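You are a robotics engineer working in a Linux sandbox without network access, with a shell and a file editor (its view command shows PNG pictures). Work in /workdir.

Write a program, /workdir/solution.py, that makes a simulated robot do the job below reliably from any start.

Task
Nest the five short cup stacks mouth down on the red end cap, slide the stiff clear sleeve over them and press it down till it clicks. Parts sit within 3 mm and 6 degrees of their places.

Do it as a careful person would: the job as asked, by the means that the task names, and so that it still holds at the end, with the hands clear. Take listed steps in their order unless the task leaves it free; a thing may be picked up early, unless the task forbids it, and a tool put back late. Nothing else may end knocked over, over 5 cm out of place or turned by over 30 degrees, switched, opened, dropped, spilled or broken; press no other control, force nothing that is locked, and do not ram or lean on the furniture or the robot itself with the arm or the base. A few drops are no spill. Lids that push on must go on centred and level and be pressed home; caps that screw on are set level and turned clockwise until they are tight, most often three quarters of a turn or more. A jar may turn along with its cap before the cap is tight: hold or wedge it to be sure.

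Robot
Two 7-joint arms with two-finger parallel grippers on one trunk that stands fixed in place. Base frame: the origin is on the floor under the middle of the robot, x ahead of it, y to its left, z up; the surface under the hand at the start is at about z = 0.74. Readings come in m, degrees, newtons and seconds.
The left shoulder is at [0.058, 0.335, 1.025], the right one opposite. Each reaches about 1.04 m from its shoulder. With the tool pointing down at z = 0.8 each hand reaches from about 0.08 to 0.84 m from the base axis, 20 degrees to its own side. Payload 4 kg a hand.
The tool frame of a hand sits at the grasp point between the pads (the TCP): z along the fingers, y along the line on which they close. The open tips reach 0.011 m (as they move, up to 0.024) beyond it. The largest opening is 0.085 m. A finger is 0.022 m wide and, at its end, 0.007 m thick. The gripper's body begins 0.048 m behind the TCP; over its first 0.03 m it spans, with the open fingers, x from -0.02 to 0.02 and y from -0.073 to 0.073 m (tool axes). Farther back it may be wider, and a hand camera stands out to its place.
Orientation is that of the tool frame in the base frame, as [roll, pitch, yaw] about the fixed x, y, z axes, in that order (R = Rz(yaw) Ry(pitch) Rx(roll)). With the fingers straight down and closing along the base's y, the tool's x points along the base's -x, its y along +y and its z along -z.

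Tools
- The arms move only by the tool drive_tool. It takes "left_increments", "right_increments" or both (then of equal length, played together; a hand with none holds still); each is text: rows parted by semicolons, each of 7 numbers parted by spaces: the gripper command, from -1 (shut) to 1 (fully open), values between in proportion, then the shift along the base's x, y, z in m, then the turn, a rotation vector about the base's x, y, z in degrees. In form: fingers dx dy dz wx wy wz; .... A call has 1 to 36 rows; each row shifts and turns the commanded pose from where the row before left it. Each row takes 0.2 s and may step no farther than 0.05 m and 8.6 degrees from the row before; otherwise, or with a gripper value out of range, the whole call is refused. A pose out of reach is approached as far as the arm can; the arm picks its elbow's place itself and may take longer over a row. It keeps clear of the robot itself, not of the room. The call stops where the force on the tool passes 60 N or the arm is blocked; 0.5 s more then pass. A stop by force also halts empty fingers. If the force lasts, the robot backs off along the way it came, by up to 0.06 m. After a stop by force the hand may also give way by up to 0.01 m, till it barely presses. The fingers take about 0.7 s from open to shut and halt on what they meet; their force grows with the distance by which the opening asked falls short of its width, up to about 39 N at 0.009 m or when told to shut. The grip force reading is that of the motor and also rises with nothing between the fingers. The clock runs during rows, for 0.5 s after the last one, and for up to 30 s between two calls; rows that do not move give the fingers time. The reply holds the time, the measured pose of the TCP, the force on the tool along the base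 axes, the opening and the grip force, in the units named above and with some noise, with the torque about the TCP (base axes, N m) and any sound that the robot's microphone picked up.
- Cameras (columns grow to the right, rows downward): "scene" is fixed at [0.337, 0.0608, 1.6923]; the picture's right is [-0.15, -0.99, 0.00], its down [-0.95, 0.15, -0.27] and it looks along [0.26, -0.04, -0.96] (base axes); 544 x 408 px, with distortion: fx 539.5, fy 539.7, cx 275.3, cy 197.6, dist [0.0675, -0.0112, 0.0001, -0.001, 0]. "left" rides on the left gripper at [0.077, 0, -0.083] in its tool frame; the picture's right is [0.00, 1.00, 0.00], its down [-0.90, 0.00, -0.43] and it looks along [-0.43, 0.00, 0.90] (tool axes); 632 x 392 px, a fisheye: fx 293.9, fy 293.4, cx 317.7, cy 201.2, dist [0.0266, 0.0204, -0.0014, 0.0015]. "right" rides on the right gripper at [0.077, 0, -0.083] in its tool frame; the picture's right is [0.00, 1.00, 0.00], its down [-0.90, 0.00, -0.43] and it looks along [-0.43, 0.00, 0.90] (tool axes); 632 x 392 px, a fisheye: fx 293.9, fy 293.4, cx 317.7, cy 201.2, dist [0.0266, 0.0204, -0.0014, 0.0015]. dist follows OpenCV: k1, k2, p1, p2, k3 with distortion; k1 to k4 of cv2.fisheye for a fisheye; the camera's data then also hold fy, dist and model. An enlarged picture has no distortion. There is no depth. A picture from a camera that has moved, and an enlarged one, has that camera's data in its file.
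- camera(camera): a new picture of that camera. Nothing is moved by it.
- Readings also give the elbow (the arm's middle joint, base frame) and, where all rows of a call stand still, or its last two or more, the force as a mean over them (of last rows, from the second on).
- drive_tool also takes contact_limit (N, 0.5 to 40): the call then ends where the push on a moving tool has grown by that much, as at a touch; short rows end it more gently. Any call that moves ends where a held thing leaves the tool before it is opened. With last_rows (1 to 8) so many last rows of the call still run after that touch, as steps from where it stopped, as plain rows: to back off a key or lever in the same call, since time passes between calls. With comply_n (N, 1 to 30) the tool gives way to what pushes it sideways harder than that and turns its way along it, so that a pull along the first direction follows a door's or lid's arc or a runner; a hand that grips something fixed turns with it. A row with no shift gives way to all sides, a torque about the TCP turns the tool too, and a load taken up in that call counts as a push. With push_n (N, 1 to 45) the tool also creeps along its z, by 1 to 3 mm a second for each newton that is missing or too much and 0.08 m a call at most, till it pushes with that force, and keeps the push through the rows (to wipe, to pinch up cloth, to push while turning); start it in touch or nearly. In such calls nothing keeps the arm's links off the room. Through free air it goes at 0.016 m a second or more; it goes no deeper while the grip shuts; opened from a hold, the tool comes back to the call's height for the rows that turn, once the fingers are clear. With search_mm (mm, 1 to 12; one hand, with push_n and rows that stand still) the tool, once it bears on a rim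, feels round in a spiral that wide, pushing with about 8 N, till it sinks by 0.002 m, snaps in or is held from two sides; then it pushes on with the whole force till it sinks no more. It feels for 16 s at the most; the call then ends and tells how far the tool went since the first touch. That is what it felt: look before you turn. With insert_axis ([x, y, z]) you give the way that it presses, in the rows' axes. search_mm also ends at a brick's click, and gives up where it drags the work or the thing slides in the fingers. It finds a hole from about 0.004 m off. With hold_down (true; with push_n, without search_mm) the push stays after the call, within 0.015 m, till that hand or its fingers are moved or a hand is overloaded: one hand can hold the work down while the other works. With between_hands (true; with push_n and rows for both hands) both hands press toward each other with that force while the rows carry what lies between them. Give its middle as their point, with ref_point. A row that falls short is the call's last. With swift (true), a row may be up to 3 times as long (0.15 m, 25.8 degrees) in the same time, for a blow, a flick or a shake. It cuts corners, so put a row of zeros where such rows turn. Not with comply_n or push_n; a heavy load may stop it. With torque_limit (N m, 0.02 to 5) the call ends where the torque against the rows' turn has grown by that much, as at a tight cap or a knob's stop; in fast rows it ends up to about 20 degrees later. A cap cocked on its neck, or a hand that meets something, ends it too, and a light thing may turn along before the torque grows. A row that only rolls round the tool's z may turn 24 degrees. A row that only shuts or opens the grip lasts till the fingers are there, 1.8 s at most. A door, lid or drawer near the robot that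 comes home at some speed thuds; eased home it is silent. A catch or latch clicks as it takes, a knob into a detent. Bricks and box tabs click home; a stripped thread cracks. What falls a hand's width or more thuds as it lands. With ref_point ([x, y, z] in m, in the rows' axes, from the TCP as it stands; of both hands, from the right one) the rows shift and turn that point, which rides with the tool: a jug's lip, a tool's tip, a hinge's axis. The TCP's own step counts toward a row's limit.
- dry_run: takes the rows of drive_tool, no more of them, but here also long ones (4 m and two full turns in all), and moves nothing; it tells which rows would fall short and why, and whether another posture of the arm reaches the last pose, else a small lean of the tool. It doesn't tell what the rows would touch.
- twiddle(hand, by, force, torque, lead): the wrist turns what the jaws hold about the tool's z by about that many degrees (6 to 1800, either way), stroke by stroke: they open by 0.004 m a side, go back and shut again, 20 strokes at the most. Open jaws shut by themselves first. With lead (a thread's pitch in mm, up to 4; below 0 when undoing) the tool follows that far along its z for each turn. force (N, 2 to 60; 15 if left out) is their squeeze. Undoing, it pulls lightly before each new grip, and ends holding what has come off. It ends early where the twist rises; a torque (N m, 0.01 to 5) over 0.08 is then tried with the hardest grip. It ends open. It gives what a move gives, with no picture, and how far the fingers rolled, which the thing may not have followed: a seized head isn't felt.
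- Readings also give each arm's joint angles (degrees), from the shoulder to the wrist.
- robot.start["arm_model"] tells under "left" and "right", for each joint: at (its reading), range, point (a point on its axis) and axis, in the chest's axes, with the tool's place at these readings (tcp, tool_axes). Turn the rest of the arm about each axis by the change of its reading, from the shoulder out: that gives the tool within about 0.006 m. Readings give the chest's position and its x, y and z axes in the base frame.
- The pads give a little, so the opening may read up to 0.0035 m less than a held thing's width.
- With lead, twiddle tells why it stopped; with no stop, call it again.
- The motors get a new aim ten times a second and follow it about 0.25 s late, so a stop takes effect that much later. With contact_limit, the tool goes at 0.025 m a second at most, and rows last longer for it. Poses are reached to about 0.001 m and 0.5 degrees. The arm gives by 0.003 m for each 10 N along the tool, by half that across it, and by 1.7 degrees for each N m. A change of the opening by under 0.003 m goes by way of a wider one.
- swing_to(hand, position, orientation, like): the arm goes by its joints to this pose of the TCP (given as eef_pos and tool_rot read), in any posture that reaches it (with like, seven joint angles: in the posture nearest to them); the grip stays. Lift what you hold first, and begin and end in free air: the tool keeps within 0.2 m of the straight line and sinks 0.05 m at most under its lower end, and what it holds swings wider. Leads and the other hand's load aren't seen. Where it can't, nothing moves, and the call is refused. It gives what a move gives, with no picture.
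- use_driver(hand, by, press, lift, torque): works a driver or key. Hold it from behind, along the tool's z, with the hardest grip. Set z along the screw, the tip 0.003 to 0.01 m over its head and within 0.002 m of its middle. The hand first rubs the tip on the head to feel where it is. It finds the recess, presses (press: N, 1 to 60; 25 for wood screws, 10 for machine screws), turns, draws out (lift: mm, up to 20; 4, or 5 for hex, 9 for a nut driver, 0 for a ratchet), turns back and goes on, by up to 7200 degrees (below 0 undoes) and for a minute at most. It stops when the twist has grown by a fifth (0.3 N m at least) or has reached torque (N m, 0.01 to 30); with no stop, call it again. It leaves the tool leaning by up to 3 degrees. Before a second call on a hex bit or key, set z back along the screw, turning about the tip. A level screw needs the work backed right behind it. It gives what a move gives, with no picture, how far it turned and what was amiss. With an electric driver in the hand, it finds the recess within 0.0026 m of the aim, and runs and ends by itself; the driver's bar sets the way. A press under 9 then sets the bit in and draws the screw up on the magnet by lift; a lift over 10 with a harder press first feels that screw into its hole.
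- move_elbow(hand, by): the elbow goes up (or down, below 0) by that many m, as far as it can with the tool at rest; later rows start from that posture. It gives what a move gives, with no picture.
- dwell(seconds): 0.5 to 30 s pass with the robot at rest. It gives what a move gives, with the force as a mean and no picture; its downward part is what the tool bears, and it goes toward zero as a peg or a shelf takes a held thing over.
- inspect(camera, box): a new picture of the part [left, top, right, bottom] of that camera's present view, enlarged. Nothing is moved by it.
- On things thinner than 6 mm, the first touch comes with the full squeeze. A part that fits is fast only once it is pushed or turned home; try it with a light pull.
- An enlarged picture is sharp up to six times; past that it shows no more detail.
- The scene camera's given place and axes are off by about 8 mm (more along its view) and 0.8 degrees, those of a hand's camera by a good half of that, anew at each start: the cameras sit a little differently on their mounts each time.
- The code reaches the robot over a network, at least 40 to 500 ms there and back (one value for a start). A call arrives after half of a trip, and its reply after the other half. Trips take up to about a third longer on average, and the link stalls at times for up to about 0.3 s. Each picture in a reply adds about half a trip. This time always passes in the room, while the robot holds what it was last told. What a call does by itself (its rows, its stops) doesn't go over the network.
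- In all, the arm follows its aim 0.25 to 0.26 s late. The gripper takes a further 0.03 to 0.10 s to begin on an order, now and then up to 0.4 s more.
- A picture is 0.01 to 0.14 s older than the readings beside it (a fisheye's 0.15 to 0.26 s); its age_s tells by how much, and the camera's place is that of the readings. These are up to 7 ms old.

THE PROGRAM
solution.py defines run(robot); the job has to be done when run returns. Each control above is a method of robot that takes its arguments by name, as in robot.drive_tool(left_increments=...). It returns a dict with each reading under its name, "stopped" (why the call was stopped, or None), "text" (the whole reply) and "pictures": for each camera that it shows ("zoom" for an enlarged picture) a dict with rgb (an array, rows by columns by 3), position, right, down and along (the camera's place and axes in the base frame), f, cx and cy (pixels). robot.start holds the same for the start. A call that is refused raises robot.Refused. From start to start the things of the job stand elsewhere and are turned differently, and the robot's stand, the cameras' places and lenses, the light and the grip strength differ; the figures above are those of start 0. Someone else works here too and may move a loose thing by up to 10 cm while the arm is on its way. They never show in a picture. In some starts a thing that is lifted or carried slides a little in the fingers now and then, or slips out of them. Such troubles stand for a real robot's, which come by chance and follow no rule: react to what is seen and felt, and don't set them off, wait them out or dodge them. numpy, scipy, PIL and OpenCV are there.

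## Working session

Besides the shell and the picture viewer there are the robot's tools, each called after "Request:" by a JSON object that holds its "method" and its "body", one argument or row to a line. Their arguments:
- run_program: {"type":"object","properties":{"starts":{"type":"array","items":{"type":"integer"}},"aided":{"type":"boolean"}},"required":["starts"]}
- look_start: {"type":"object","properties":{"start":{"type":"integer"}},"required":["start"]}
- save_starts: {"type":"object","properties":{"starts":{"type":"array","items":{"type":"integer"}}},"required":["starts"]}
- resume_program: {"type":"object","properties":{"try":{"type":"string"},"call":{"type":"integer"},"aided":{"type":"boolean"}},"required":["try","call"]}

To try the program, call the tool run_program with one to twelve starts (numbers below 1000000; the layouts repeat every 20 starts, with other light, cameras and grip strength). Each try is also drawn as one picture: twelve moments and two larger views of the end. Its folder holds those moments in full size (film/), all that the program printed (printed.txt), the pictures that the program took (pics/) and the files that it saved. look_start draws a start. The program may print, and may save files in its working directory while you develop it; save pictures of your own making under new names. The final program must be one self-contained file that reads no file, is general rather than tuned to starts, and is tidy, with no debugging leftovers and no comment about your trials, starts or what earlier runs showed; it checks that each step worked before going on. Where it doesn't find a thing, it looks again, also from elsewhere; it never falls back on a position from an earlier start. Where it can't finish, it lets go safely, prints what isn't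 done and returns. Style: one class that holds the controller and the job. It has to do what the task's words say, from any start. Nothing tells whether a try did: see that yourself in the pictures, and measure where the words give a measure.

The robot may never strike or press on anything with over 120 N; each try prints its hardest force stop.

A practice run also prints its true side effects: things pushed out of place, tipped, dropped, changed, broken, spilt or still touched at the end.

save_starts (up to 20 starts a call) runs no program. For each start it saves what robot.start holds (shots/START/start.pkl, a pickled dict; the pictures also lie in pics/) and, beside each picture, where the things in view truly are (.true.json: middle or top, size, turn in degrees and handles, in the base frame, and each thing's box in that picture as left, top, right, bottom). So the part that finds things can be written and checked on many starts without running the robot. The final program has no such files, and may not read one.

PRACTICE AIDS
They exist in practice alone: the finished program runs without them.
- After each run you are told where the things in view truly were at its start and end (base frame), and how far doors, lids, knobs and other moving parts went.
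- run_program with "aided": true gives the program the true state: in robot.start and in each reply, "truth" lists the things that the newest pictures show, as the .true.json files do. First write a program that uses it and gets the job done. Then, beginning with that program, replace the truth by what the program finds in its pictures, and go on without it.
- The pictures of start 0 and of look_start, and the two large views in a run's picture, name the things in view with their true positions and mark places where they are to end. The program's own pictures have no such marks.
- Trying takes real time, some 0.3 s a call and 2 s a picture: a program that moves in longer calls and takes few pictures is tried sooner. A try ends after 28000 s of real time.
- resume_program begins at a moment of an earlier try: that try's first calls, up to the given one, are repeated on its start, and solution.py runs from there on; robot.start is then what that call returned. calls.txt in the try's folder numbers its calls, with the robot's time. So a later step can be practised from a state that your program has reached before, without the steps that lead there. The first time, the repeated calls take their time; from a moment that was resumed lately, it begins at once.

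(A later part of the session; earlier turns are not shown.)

View /workdir/start0/pics/000_scene.png

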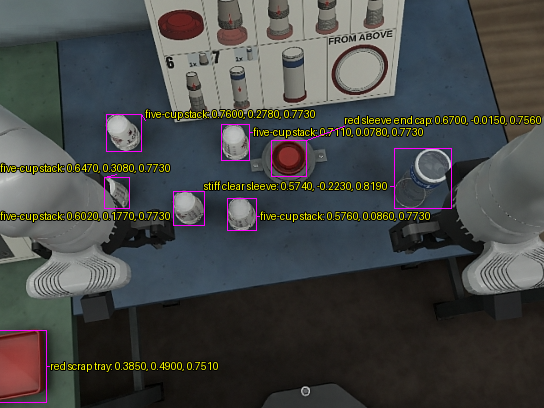

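Request:
{"method": "run_program", "body": {
  "starts": [500,501,502,503,504,505,506,507,508,509,510,511]
}}

```text
start 500: the program ran to its end; ended at 365 s after 219 calls; force stops 0; side effects: none; picture: runs/033_start500/film.png
truly, at the start (base frame, m): five-cup stack middle [0.602, 0.177, 0.773], turned 136.0 degrees; five-cup stack middle [0.647, 0.308, 0.773], turned -174.0 degrees; five-cup stack middle [0.711, 0.078, 0.773], turned 66.0 degrees; five-cup stack middle [0.76, 0.278, 0.773], turned -32.0 degrees; five-cup stack middle [0.576, 0.086, 0.773], turned 95.0 degrees; stiff clear sleeve middle [0.574, -0.223, 0.819], turned 109.0 degrees; red sleeve end cap middle [0.67, -0.015, 0.756], turned -90.0 degrees; red scrap tray middle [0.385, 0.49, 0.751], turned -90.0 degrees; brass cone nut middle [0.385, 0.61, 0.861], turned -90.0 degrees; nylon pilot cone middle [0.385, 0.61, 0.835], turned -90.0 degrees; new curling die middle [0.385, 0.61, 0.81], turned -90.0 degrees; curling punch leaflet middle [0.653, 0.65, 0.873], turned -90.0 degrees; sleeving leaflet middle [0.868, -0.027, 0.873], turned -91.0 degrees
truly, at the end (base frame, m): five-cup stack middle [0.67, -0.014, 0.827], turned 123.0 degrees; five-cup stack middle [0.67, -0.014, 0.869], turned 153.0 degrees; five-cup stack middle [0.669, -0.015, 0.785], turned 40.0 degrees; five-cup stack middle [0.67, -0.014, 0.848], turned -49.0 degrees; five-cup stack middle [0.669, -0.014, 0.806], turned 63.0 degrees; stiff clear sleeve middle [0.67, -0.015, 0.831], turned 124.0 degrees; red scrap tray middle [0.385, 0.49, 0.751], turned -90.0 degrees; red hose plug middle [0.415, -0.562, 0.748], turned -180.0 degrees; blue hose plug middle [0.495, -0.557, 0.748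], turned -180.0 degrees; yellow hose plug middle [0.335, -0.552, 0.748], turned -180.0 degrees; curling punch leaflet middle [0.653, 0.65, 0.873], turned -90.0 degrees; worn curling die middle [0.385, 0.715, 0.748], turned -78.0 degrees
Done: the stacks are nested on the cap and the sleeve has clicked home.

start 501: the program ran to its end; ended at 373 s after 219 calls; force stops 0; side effects: none; picture: runs/033_start501/film.png
truly, at the start (base frame, m): five-cup stack middle [0.564, 0.273, 0.773], turned -15.0 degrees; five-cup stack middle [0.585, 0.378, 0.773], turned 68.0 degrees; five-cup stack middle [0.731, 0.2, 0.773], turned -29.0 degrees; five-cup stack middle [0.674, 0.407, 0.773], turned -91.0 degrees; five-cup stack middle [0.614, 0.128, 0.773], turned 29.0 degrees; stiff clear sleeve middle [0.727, -0.111, 0.819], turned -141.0 degrees; red scrap tray middle [0.435, 0.59, 0.751], turned -90.0 degrees; brass cone nut middle [0.435, 0.71, 0.861], turned -90.0 degrees; nylon pilot cone middle [0.435, 0.71, 0.835], turned -90.0 degrees; new curling die middle [0.435, 0.71, 0.81], turned -90.0 degrees; red sleeve end cap middle [0.72, 0.085, 0.756], turned -90.0 degrees
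truly, at the end (base frame, m): five-cup stack middle [0.72, 0.086, 0.827], turned -28.0 degrees; five-cup stack middle [0.719, 0.086, 0.848], turned 38.0 degrees; five-cup stack middle [0.72, 0.086, 0.806], turned -36.0 degrees; five-cup stack middle [0.719, 0.086, 0.869], turned -119.0 degrees; five-cup stack middle [0.72, 0.086, 0.785], turned 31.0 degrees; stiff clear sleeve middle [0.72, 0.086, 0.831], turned -127.0 degrees; red hose plug middle [0.465, -0.462, 0.748], turned -180.0 degrees; yellow hose plug middle [0.385, -0.452, 0.748], turned -180.0 degrees; blue hose plug middle [0.545, -0.457, 0.748], turned -180.0 degrees; red scrap tray middle [0.435, 0.59, 0.751], turned -90.0 degrees; new curling die middle [0.435, 0.71, 0.81], turned -90.0 degrees
Done: the stacks are nested on the cap and the sleeve has clicked home.

start 502: the program ran to its end; ended at 457 s after 249 calls; force stops 0; side effects: none; picture: runs/033_start502/film.png
truly, at the start (base frame, m): five-cup stack middle [0.565, 0.148, 0.773], turned 110.0 degrees; five-cup stack middle [0.619, 0.294, 0.773], turned -115.0 degrees; five-cup stack middle [0.685, 0.145, 0.773], turned -24.0 degrees; five-cup stack middle [0.722, 0.232, 0.773], turned 67.0 degrees; five-cup stack middle [0.515, -0.148, 0.773], turned 13.0 degrees; stiff clear sleeve middle [0.648, -0.145, 0.819], turned 107.0 degrees; red sleeve end cap middle [0.67, -0.015, 0.756], turned -90.0 degrees; red scrap tray middle [0.385, 0.49, 0.751], turned -90.0 degrees; sleeving leaflet middle [0.849, -0.043, 0.873], turned -86.0 degrees; brass cone nut middle [0.385, 0.61, 0.861], turned -90.0 degrees; nylon pilot cone middle [0.385, 0.61, 0.835], turned -90.0 degrees; new curling die middle [0.385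, 0.61, 0.81], turned -90.0 degrees
truly, at the end (base frame, m): five-cup stack middle [0.671, -0.014, 0.806], turned 105.0 degrees; five-cup stack middle [0.671, -0.014, 0.848], turned -146.0 degrees; five-cup stack middle [0.671, -0.014, 0.785], turned -53.0 degrees; five-cup stack middle [0.671, -0.013, 0.869], turned 41.0 degrees; five-cup stack middle [0.67, -0.014, 0.827], turned 13.0 degrees; stiff clear sleeve middle [0.67, -0.014, 0.831], turned 117.0 degrees; red scrap tray middle [0.385, 0.49, 0.751], turned -90.0 degrees; red hose plug middle [0.415, -0.562, 0.748], turned -180.0 degrees; blue hose plug middle [0.495, -0.557, 0.748], turned -180.0 degrees; yellow hose plug middle [0.335, -0.552, 0.748], turned -180.0 degrees; curling punch leaflet middle [0.653, 0.65, 0.873], turned -90.0 degrees
Setback: a cup stack is no longer where it was.
Done: the stacks are nested on the cap and the sleeve has clicked home.

start 503: the program ran to its end; ended at 465 s after 231 calls; force stops 0; side effects: none; picture: runs/033_start503/film.png
truly, at the start (base frame, m): five-cup stack middle [0.517, -0.026, 0.773], turned 109.0 degrees; five-cup stack middle [0.662, 0.184, 0.773], turned -29.0 degrees; five-cup stack middle [0.644, 0.073, 0.773], turned -37.0 degrees; five-cup stack middle [0.853, 0.198, 0.773], turned -12.0 degrees; five-cup stack middle [0.582, -0.301, 0.773], turned 179.0 degrees; stiff clear sleeve middle [0.632, -0.157, 0.819], turned -11.0 degrees; red sleeve end cap middle [0.67, -0.065, 0.756], turned -90.0 degrees; red scrap tray middle [0.385, 0.44, 0.751], turned -90.0 degrees; brass cone nut middle [0.385, 0.56, 0.861], turned -90.0 degrees; nylon pilot cone middle [0.385, 0.56, 0.835], turned -90.0 degrees
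truly, at the end (base frame, m): five-cup stack middle [0.67, -0.065, 0.806], turned 91.0 degrees; five-cup stack middle [0.67, -0.065, 0.827], turned -66.0 degrees; five-cup stack middle [0.67, -0.065, 0.785], turned -67.0 degrees; five-cup stack middle [0.67, -0.065, 0.869], turned -20.0 degrees; five-cup stack middle [0.67, -0.065, 0.848], turned -148.0 degrees; stiff clear sleeve middle [0.67, -0.064, 0.831], turned -4.0 degrees; red scrap tray middle [0.385, 0.44, 0.751], turned -90.0 degrees; curling punch leaflet middle [0.653, 0.6, 0.873], turned -90.0 degrees; red hose plug middle [0.415, -0.612, 0.748], turned -180.0 degrees; blue hose plug middle [0.495, -0.607, 0.748], turned -180.0 degrees; yellow hose plug middle [0.335, -0.602, 0.748], turned -180.0 degrees
Done: the stacks are nested on the cap and the sleeve has clicked home.

start 504: the program ran to its end; ended at 418 s after 247 calls; force stops 0; side effects: none; picture: runs/033_start504/film.png
truly, at the start (base frame, m): five-cup stack middle [0.522, 0.044, 0.773], turned 144.0 degrees; five-cup stack middle [0.554, 0.175, 0.773], turned -18.0 degrees; five-cup stack middle [0.64, 0.027, 0.773], turned -43.0 degrees; five-cup stack middle [0.85, 0.119, 0.773], turned -133.0 degrees; five-cup stack middle [0.581, -0.074, 0.773], turned 151.0 degrees; stiff clear sleeve middle [0.546, -0.235, 0.819], turned -168.0 degrees; red sleeve end cap middle [0.67, -0.115, 0.756], turned -90.0 degrees; red scrap tray middle [0.385, 0.39, 0.751], turned -90.0 degrees; brass cone nut middle [0.385, 0.51, 0.861], turned -90.0 degrees; nylon pilot cone middle [0.385, 0.51, 0.835], turned -90.0 degrees; new curling die middle [0.385, 0.51, 0.81], turned -90.0 degrees; sleeving leaflet middle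 [0.845, -0.202, 0.873], turned -86.0 degrees; curling punch leaflet middle [0.653, 0.55, 0.873], turned -90.0 degrees
truly, at the end (base frame, m): five-cup stack middle [0.67, -0.114, 0.827], turned 134.0 degrees; five-cup stack middle [0.67, -0.114, 0.869], turned -40.0 degrees; five-cup stack middle [0.67, -0.114, 0.806], turned -55.0 degrees; five-cup stack middle [0.67, -0.114, 0.848], turned -153.0 degrees; five-cup stack middle [0.67, -0.115, 0.785], turned 146.0 degrees; stiff clear sleeve middle [0.67, -0.114, 0.831], turned -160.0 degrees; brass cone nut middle [0.385, 0.51, 0.861], turned -90.0 degrees; nylon pilot cone middle [0.385, 0.51, 0.835], turned -90.0 degrees; new curling die middle [0.385, 0.51, 0.81], turned -90.0 degrees; red scrap tray middle [0.385, 0.39, 0.751], turned -90.0 degrees; curling punch leaflet middle [0.653, 0.55, 0.873], turned -90.0 degrees; worn curling die middle [0.385, 0.615, 0.748], turned -78.0 degrees; red hose plug middle [0.415, -0.662, 0.748], turned -180.0 degrees; blue hose plug middle [0.495, -0.657, 0.748], turned -180.0 degrees; yellow hose plug middle [0.335, -0.652, 0.748], turned -180.0 degrees
Setback: a cup stack is no longer where it was.
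Done: the stacks are nested on the cap and the sleeve has clicked home.

start 505: the program ran to its end; ended at 464 s after 224 calls; force stops 0; side effects: none; picture: runs/033_start505/film.png
truly, at the start (base frame, m): five-cup stack middle [0.545, 0.121, 0.773], turned -4.0 degrees; five-cup stack middle [0.657, 0.187, 0.773], turned -139.0 degrees; five-cup stack middle [0.554, -0.035, 0.773], turned 30.0 degrees; five-cup stack middle [0.653, 0.088, 0.773], turned -167.0 degrees; five-cup stack middle [0.552, -0.296, 0.773], turned 141.0 degrees; stiff clear sleeve middle [0.669, -0.219, 0.819], turned 50.0 degrees; red sleeve end cap middle [0.67, -0.065, 0.756], turned -90.0 degrees; red scrap tray middle [0.385, 0.44, 0.751], turned -90.0 degrees; sleeving leaflet middle [0.851, -0.124, 0.873], turned -89.0 degrees
truly, at the end (base frame, m): five-cup stack middle [0.67, -0.064, 0.827], turned -15.0 degrees; five-cup stack middle [0.67, -0.064, 0.848], turned -161.0 degrees; five-cup stack middle [0.67, -0.064, 0.785], turned 19.0 degrees; five-cup stack middle [0.67, -0.064, 0.806], turned -170.0 degrees; five-cup stack middle [0.67, -0.064, 0.869], turned 162.0 degrees; stiff clear sleeve middle [0.67, -0.065, 0.831], turned 62.0 degrees; new curling die middle [0.385, 0.56, 0.81], turned -90.0 degrees; red scrap tray middle [0.385, 0.44, 0.751], turned -90.0 degrees; red hose plug middle [0.415, -0.612, 0.748], turned -180.0 degrees; curling punch leaflet middle [0.653, 0.6, 0.873], turned -90.0 degrees; blue hose plug middle [0.495, -0.607, 0.748], turned -180.0 degrees; yellow hose plug middle [0.335, -0.602, 0.748], turned -180.0 degrees; worn curling die middle [0.385, 0.665, 0.748], turned -78.0 degrees
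Done: the stacks are nested on the cap and the sleeve has clicked home.

start 506: the program ran to its end; ended at 512 s after 263 calls; force stops 0; side effects: none; picture: runs/033_start506/film.png
truly, at the start (base frame, m): five-cup stack middle [0.539, 0.101, 0.773], turned -140.0 degrees; five-cup stack middle [0.666, 0.089, 0.773], turned -79.0 degrees; five-cup stack middle [0.666, -0.003, 0.773], turned 163.0 degrees; five-cup stack middle [0.705, 0.195, 0.773], turned 107.0 degrees; five-cup stack middle [0.533, -0.237, 0.773], turned -146.0 degrees; stiff clear sleeve middle [0.626, -0.252, 0.819], turned -123.0 degrees; red sleeve end cap middle [0.67, -0.115, 0.756], turned -90.0 degrees; red scrap tray middle [0.385, 0.39, 0.751], turned -90.0 degrees; sleeving leaflet middle [0.82, -0.119, 0.873], turned -92.0 degrees; nylon pilot cone middle [0.385, 0.51, 0.835], turned -90.0 degrees
truly, at the end (base frame, m): five-cup stack middle [0.67, -0.115, 0.848], turned -146.0 degrees; five-cup stack middle [0.67, -0.115, 0.827], turned -93.0 degrees; five-cup stack middle [0.67, -0.114, 0.785], turned 147.0 degrees; five-cup stack middle [0.67, -0.115, 0.869], turned 84.0 degrees; five-cup stack middle [0.67, -0.115, 0.806], turned -130.0 degrees; stiff clear sleeve middle [0.67, -0.115, 0.831], turned -111.0 degrees; red scrap tray middle [0.385, 0.39, 0.751], turned -90.0 degrees; curling punch leaflet middle [0.653, 0.55, 0.873], turned -90.0 degrees; red hose plug middle [0.415, -0.662, 0.748], turned -180.0 degrees; blue hose plug middle [0.495, -0.657, 0.748], turned -180.0 degrees; yellow hose plug middle [0.335, -0.652, 0.748], turned -180.0 degrees
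Setback: the cup stack slipped out of the fingers.
Done: the stacks are nested on the cap and the sleeve has clicked home.

start 507: the program ran to its end; ended at 414 s after 223 calls; force stops 0; side effects: none; picture: runs/033_start507/film.png
truly, at the start (base frame, m): five-cup stack middle [0.539, 0.208, 0.773], turned 76.0 degrees; five-cup stack middle [0.696, 0.346, 0.773], turned 75.0 degrees; five-cup stack middle [0.639, 0.144, 0.773], turned -81.0 degrees; five-cup stack middle [0.717, 0.249, 0.773], turned 96.0 degrees; five-cup stack middle [0.556, -0.211, 0.773], turned -87.0 degrees; stiff clear sleeve middle [0.672, -0.186, 0.819], turned -79.0 degrees; red sleeve end cap middle [0.67, 0.035, 0.756], turned -90.0 degrees; blue hose plug middle [0.495, -0.507, 0.748], turned -180.0 degrees; red hose plug middle [0.415, -0.512, 0.748], turned -180.0 degrees; sleeving leaflet middle [0.874, 0.035, 0.873], turned -90.0 degrees; red scrap tray middle [0.385, 0.54, 0.751], turned -90.0 degrees
truly, at the end (base frame, m): five-cup stack middle [0.67, 0.037, 0.806], turned 67.0 degrees; five-cup stack middle [0.669, 0.037, 0.869], turned 44.0 degrees; five-cup stack middle [0.67, 0.036, 0.785], turned -91.0 degrees; five-cup stack middle [0.67, 0.037, 0.827], turned 59.0 degrees; five-cup stack middle [0.669, 0.037, 0.848], turned -68.0 degrees; stiff clear sleeve middle [0.67, 0.036, 0.831], turned -61.0 degrees; red hose plug middle [0.415, -0.512, 0.748], turned -180.0 degrees; red scrap tray middle [0.385, 0.54, 0.751], turned -90.0 degrees; blue hose plug middle [0.495, -0.507, 0.748], turned -180.0 degrees; yellow hose plug middle [0.335, -0.502, 0.748], turned -180.0 degrees; curling punch leaflet middle [0.653, 0.7, 0.873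], turned -90.0 degrees; worn curling die middle [0.385, 0.765, 0.748], turned -78.0 degrees
Done: the stacks are nested on the cap and the sleeve has clicked home.

start 508: the program ran to its end; ended at 426 s after 250 calls; force stops 0; side effects: none; picture: runs/033_start508/film.png
truly, at the start (base frame, m): five-cup stack middle [0.569, 0.146, 0.773], turned 41.0 degrees; five-cup stack middle [0.674, 0.244, 0.773], turned -174.0 degrees; five-cup stack middle [0.671, 0.089, 0.773], turned 142.0 degrees; five-cup stack middle [0.768, 0.212, 0.773], turned 45.0 degrees; five-cup stack middle [0.586, -0.055, 0.773], turned -10.0 degrees; stiff clear sleeve middle [0.609, -0.136, 0.819], turned 173.0 degrees; red scrap tray middle [0.435, 0.44, 0.751], turned -90.0 degrees; red sleeve end cap middle [0.72, -0.065, 0.756], turned -90.0 degrees
truly, at the end (base frame, m): five-cup stack middle [0.719, -0.065, 0.827], turned 25.0 degrees; five-cup stack middle [0.719, -0.065, 0.869], turned 161.0 degrees; five-cup stack middle [0.72, -0.066, 0.806], turned 139.0 degrees; five-cup stack middle [0.719, -0.065, 0.848], turned 18.0 degrees; five-cup stack middle [0.72, -0.066, 0.785], turned -5.0 degrees; stiff clear sleeve middle [0.72, -0.065, 0.831], turned 176.0 degrees; red scrap tray middle [0.435, 0.44, 0.751], turned -90.0 degrees; yellow hose plug middle [0.385, -0.602, 0.748], turned -180.0 degrees; red hose plug middle [0.465, -0.612, 0.748], turned -180.0 degrees; blue hose plug middle [0.545, -0.607, 0.748], turned -180.0 degrees; worn curling die middle [0.435, 0.665, 0.748], turned -78.0 degrees; curling punch leaflet middle [0.703, 0.6, 0.873], turned -90.0 degrees
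Setback: a cup stack is no longer where it was.
Done: the stacks are nested on the cap and the sleeve has clicked home.

start 509: the program ran to its end; ended at 486 s after 295 calls; force stops 0; side effects: none; picture: runs/033_start509/film.png
truly, at the start (base frame, m): five-cup stack middle [0.565, -0.002, 0.773], turned -173.0 degrees; five-cup stack middle [0.524, 0.11, 0.773], turned -136.0 degrees; five-cup stack middle [0.635, 0.071, 0.773], turned 6.0 degrees; five-cup stack middle [0.58, 0.227, 0.773], turned -92.0 degrees; five-cup stack middle [0.53, -0.094, 0.773], turned -54.0 degrees; stiff clear sleeve middle [0.652, -0.223, 0.819], turned -127.0 degrees; red scrap tray middle [0.385, 0.44, 0.751], turned -90.0 degrees; red sleeve end cap middle [0.67, -0.065, 0.756], turned -90.0 degrees; brass cone nut middle [0.385, 0.56, 0.861], turned -90.0 degrees; nylon pilot cone middle [0.385, 0.56, 0.835], turned -90.0 degrees; new curling die middle [0.385, 0.56, 0.81], turned -90.0 degrees
truly, at the end (base frame, m): five-cup stack middle [0.671, -0.065, 0.785], turned -163.0 degrees; five-cup stack middle [0.671, -0.065, 0.848], turned -166.0 degrees; five-cup stack middle [0.671, -0.065, 0.806], turned -3.0 degrees; five-cup stack middle [0.67, -0.065, 0.869], turned -112.0 degrees; five-cup stack middle [0.671, -0.065, 0.827], turned -55.0 degrees; stiff clear sleeve middle [0.67, -0.065, 0.831], turned -105.0 degrees; brass cone nut middle [0.385, 0.56, 0.861], turned -90.0 degrees; nylon pilot cone middle [0.385, 0.56, 0.835], turned -90.0 degrees; new curling die middle [0.385, 0.56, 0.81], turned -90.0 degrees; red scrap tray middle [0.385, 0.44, 0.751], turned -90.0 degrees; curling punch leaflet middle [0.653, 0.6, 0.873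], turned -90.0 degrees; red hose plug middle [0.415, -0.612, 0.748], turned -180.0 degrees; blue hose plug middle [0.495, -0.607, 0.748], turned -180.0 degrees; yellow hose plug middle [0.335, -0.602, 0.748], turned -180.0 degrees; worn curling die middle [0.385, 0.665, 0.748], turned -78.0 degrees
Setback: a cup stack is no longer where it was.
Setback: the sleeve's top is not where it should be.
Done: the stacks are nested on the cap and the sleeve has clicked home.

start 510: the program ran to its end; ended at 367 s after 217 calls; force stops 0; side effects: none; picture: runs/033_start510/film.png
truly, at the start (base frame, m): five-cup stack middle [0.546, 0.119, 0.773], turned -173.0 degrees; five-cup stack middle [0.545, 0.241, 0.773], turned -32.0 degrees; five-cup stack middle [0.666, 0.164, 0.773], turned 165.0 degrees; five-cup stack middle [0.631, 0.237, 0.773], turned -92.0 degrees; five-cup stack middle [0.58, 0.026, 0.773], turned 22.0 degrees; stiff clear sleeve middle [0.614, -0.104, 0.819], turned -94.0 degrees; red sleeve end cap middle [0.67, 0.035, 0.756], turned -90.0 degrees
truly, at the end (base frame, m): five-cup stack middle [0.67, 0.037, 0.827], turned -177.0 degrees; five-cup stack middle [0.67, 0.037, 0.869], turned -43.0 degrees; five-cup stack middle [0.67, 0.037, 0.806], turned -177.0 degrees; five-cup stack middle [0.67, 0.037, 0.848], turned -110.0 degrees; five-cup stack middle [0.67, 0.036, 0.785], turned 26.0 degrees; stiff clear sleeve middle [0.67, 0.036, 0.831], turned -86.0 degrees; red hose plug middle [0.415, -0.512, 0.748], turned -180.0 degrees; blue hose plug middle [0.495, -0.507, 0.748], turned -180.0 degrees; red scrap tray middle [0.385, 0.54, 0.751], turned -90.0 degrees; yellow hose plug middle [0.335,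 -0.502, 0.748], turned -180.0 degrees; curling punch leaflet middle [0.653, 0.7, 0.873], turned -90.0 degrees
Done: the stacks are nested on the cap and the sleeve has clicked home.

start 511: the program ran to its end; ended at 437 s after 225 calls; force stops 0; side effects: none; picture: runs/033_start511/film.png
truly, at the start (base frame, m): five-cup stack middle [0.46, 0.152, 0.773], turned -101.0 degrees; five-cup stack middle [0.535, 0.283, 0.773], turned 116.0 degrees; five-cup stack middle [0.689, 0.266, 0.773], turned -3.0 degrees; five-cup stack middle [0.766, 0.382, 0.773], turned 26.0 degrees; five-cup stack middle [0.553, -0.076, 0.773], turned 113.0 degrees; stiff clear sleeve middle [0.536, 0.064, 0.819], turned 97.0 degrees; red sleeve end cap middle [0.62, 0.085, 0.756], turned -90.0 degrees; sleeving leaflet middle [0.791, -0.024, 0.873], turned -91.0 degrees; red scrap tray middle [0.335, 0.59, 0.751], turned -90.0 degrees
truly, at the end (base frame, m): five-cup stack middle [0.62, 0.084, 0.785], turned 162.0 degrees; five-cup stack middle [0.62, 0.084, 0.848], turned 130.0 degrees; five-cup stack middle [0.62, 0.084, 0.827], turned -94.0 degrees; five-cup stack middle [0.62, 0.084, 0.869], turned 19.0 degrees; five-cup stack middle [0.62, 0.084, 0.806], turned 34.0 degrees; stiff clear sleeve middle [0.62, 0.085, 0.831], turned 102.0 degrees; blue hose plug middle [0.445, -0.457, 0.748], turned -180.0 degrees; red hose plug middle [0.365, -0.462, 0.748], turned -180.0 degrees; yellow hose plug middle [0.285, -0.452, 0.748], turned -180.0 degrees; red scrap tray middle [0.335, 0.59, 0.751], turned -90.0 degrees; curling punch leaflet middle [0.604, 0.75, 0.873], turned -90.0 degrees
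Done: the stacks are nested on the cap and the sleeve has clicked home.
```

View /workdir/runs/033_start509/film.png

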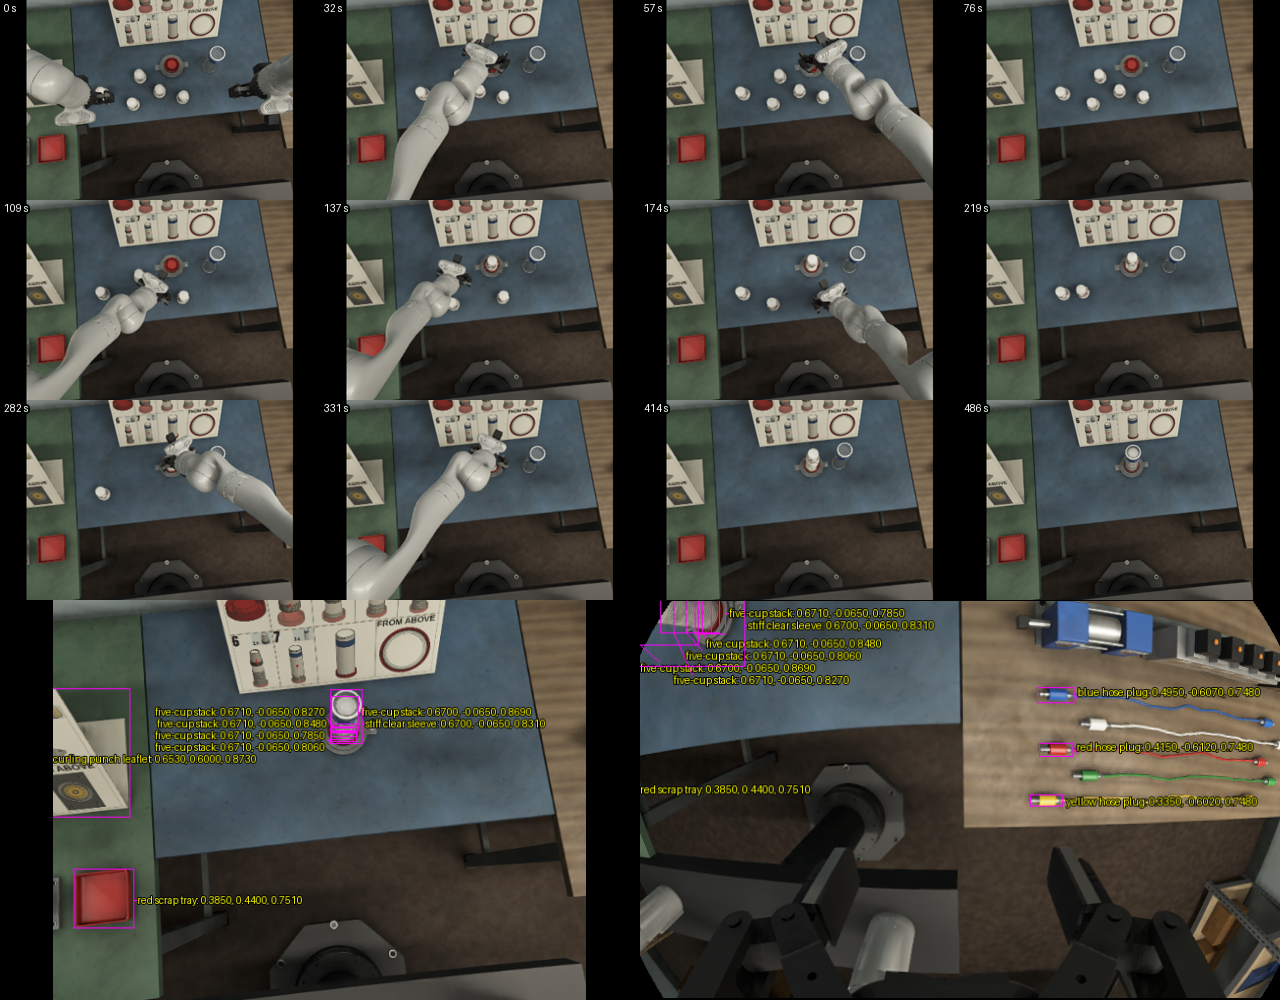

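```bash
cd /workdir/runs/033_start509; ls pics | tail -40 | tr '\n' ' '; echo; sed -n 215,262p calls.txt | cut -c1-170
```

```text
247_zoom.json 247_zoom.png 251_zoom.json 251_zoom.png 258_zoom.json 258_zoom.png 259_zoom.json 259_zoom.png 271_zoom.json 271_zoom.png 273_right.json 273_right.png 275_right.json 275_right.png 278_right.json 278_right.png 281_left.json 281_left.png 283_left.json 283_left.png 285_left.json 285_left.png 289_zoom.json 289_zoom.png 296_zoom.json 296_zoom.png 299_right.json 299_right.png 300_zoom.json 300_zoom.png 304_zoom.json 304_zoom.png 310_zoom.json 310_zoom.png 311_zoom.json 311_zoom.png 312_zoom.json 312_zoom.png 334_zoom.json 334_zoom.png 
215 350.9 s drive_tool
216 351.0 s inspect
217 352.4 s drive_tool
218 354.9 s drive_tool
219 356.2 s drive_tool
220 357.6 s drive_tool
221 360.0 s drive_tool
222 361.8 s drive_tool
223 361.8 s inspect
224 362.4 s inspect
225 364.9 s drive_tool
226 367.0 s drive_tool
227 370.2 s drive_tool
228 371.9 s drive_tool
229 373.3 s drive_tool
230 374.4 s drive_tool
231 375.8 s drive_tool
232 376.8 s drive_tool
233 379.6 s drive_tool
234 383.5 s drive_tool
235 383.5 s inspect
236 387.1 s drive_tool
237 387.1 s camera
238 388.9 s drive_tool
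239 389.0 s camera
240 390.8 s drive_tool
241 390.9 s camera
242 393.9 s drive_tool
243 396.3 s drive_tool
244 396.3 s camera
245 398.0 s drive_tool
246 398.0 s camera
247 399.9 s drive_tool
248 399.9 s camera
249 413.5 s drive_tool
250 416.8 s drive_tool
251 416.9 s inspect
252 418.6 s drive_tool
253 420.3 s drive_tool
254 424.9 s drive_tool
255 426.3 s drive_tool
256 427.3 s drive_tool
257 428.6 s drive_tool
258 428.7 s inspect
259 430.5 s drive_tool
260 431.5 s drive_tool
261 431.6 s camera
262 431.7 s inspect
```

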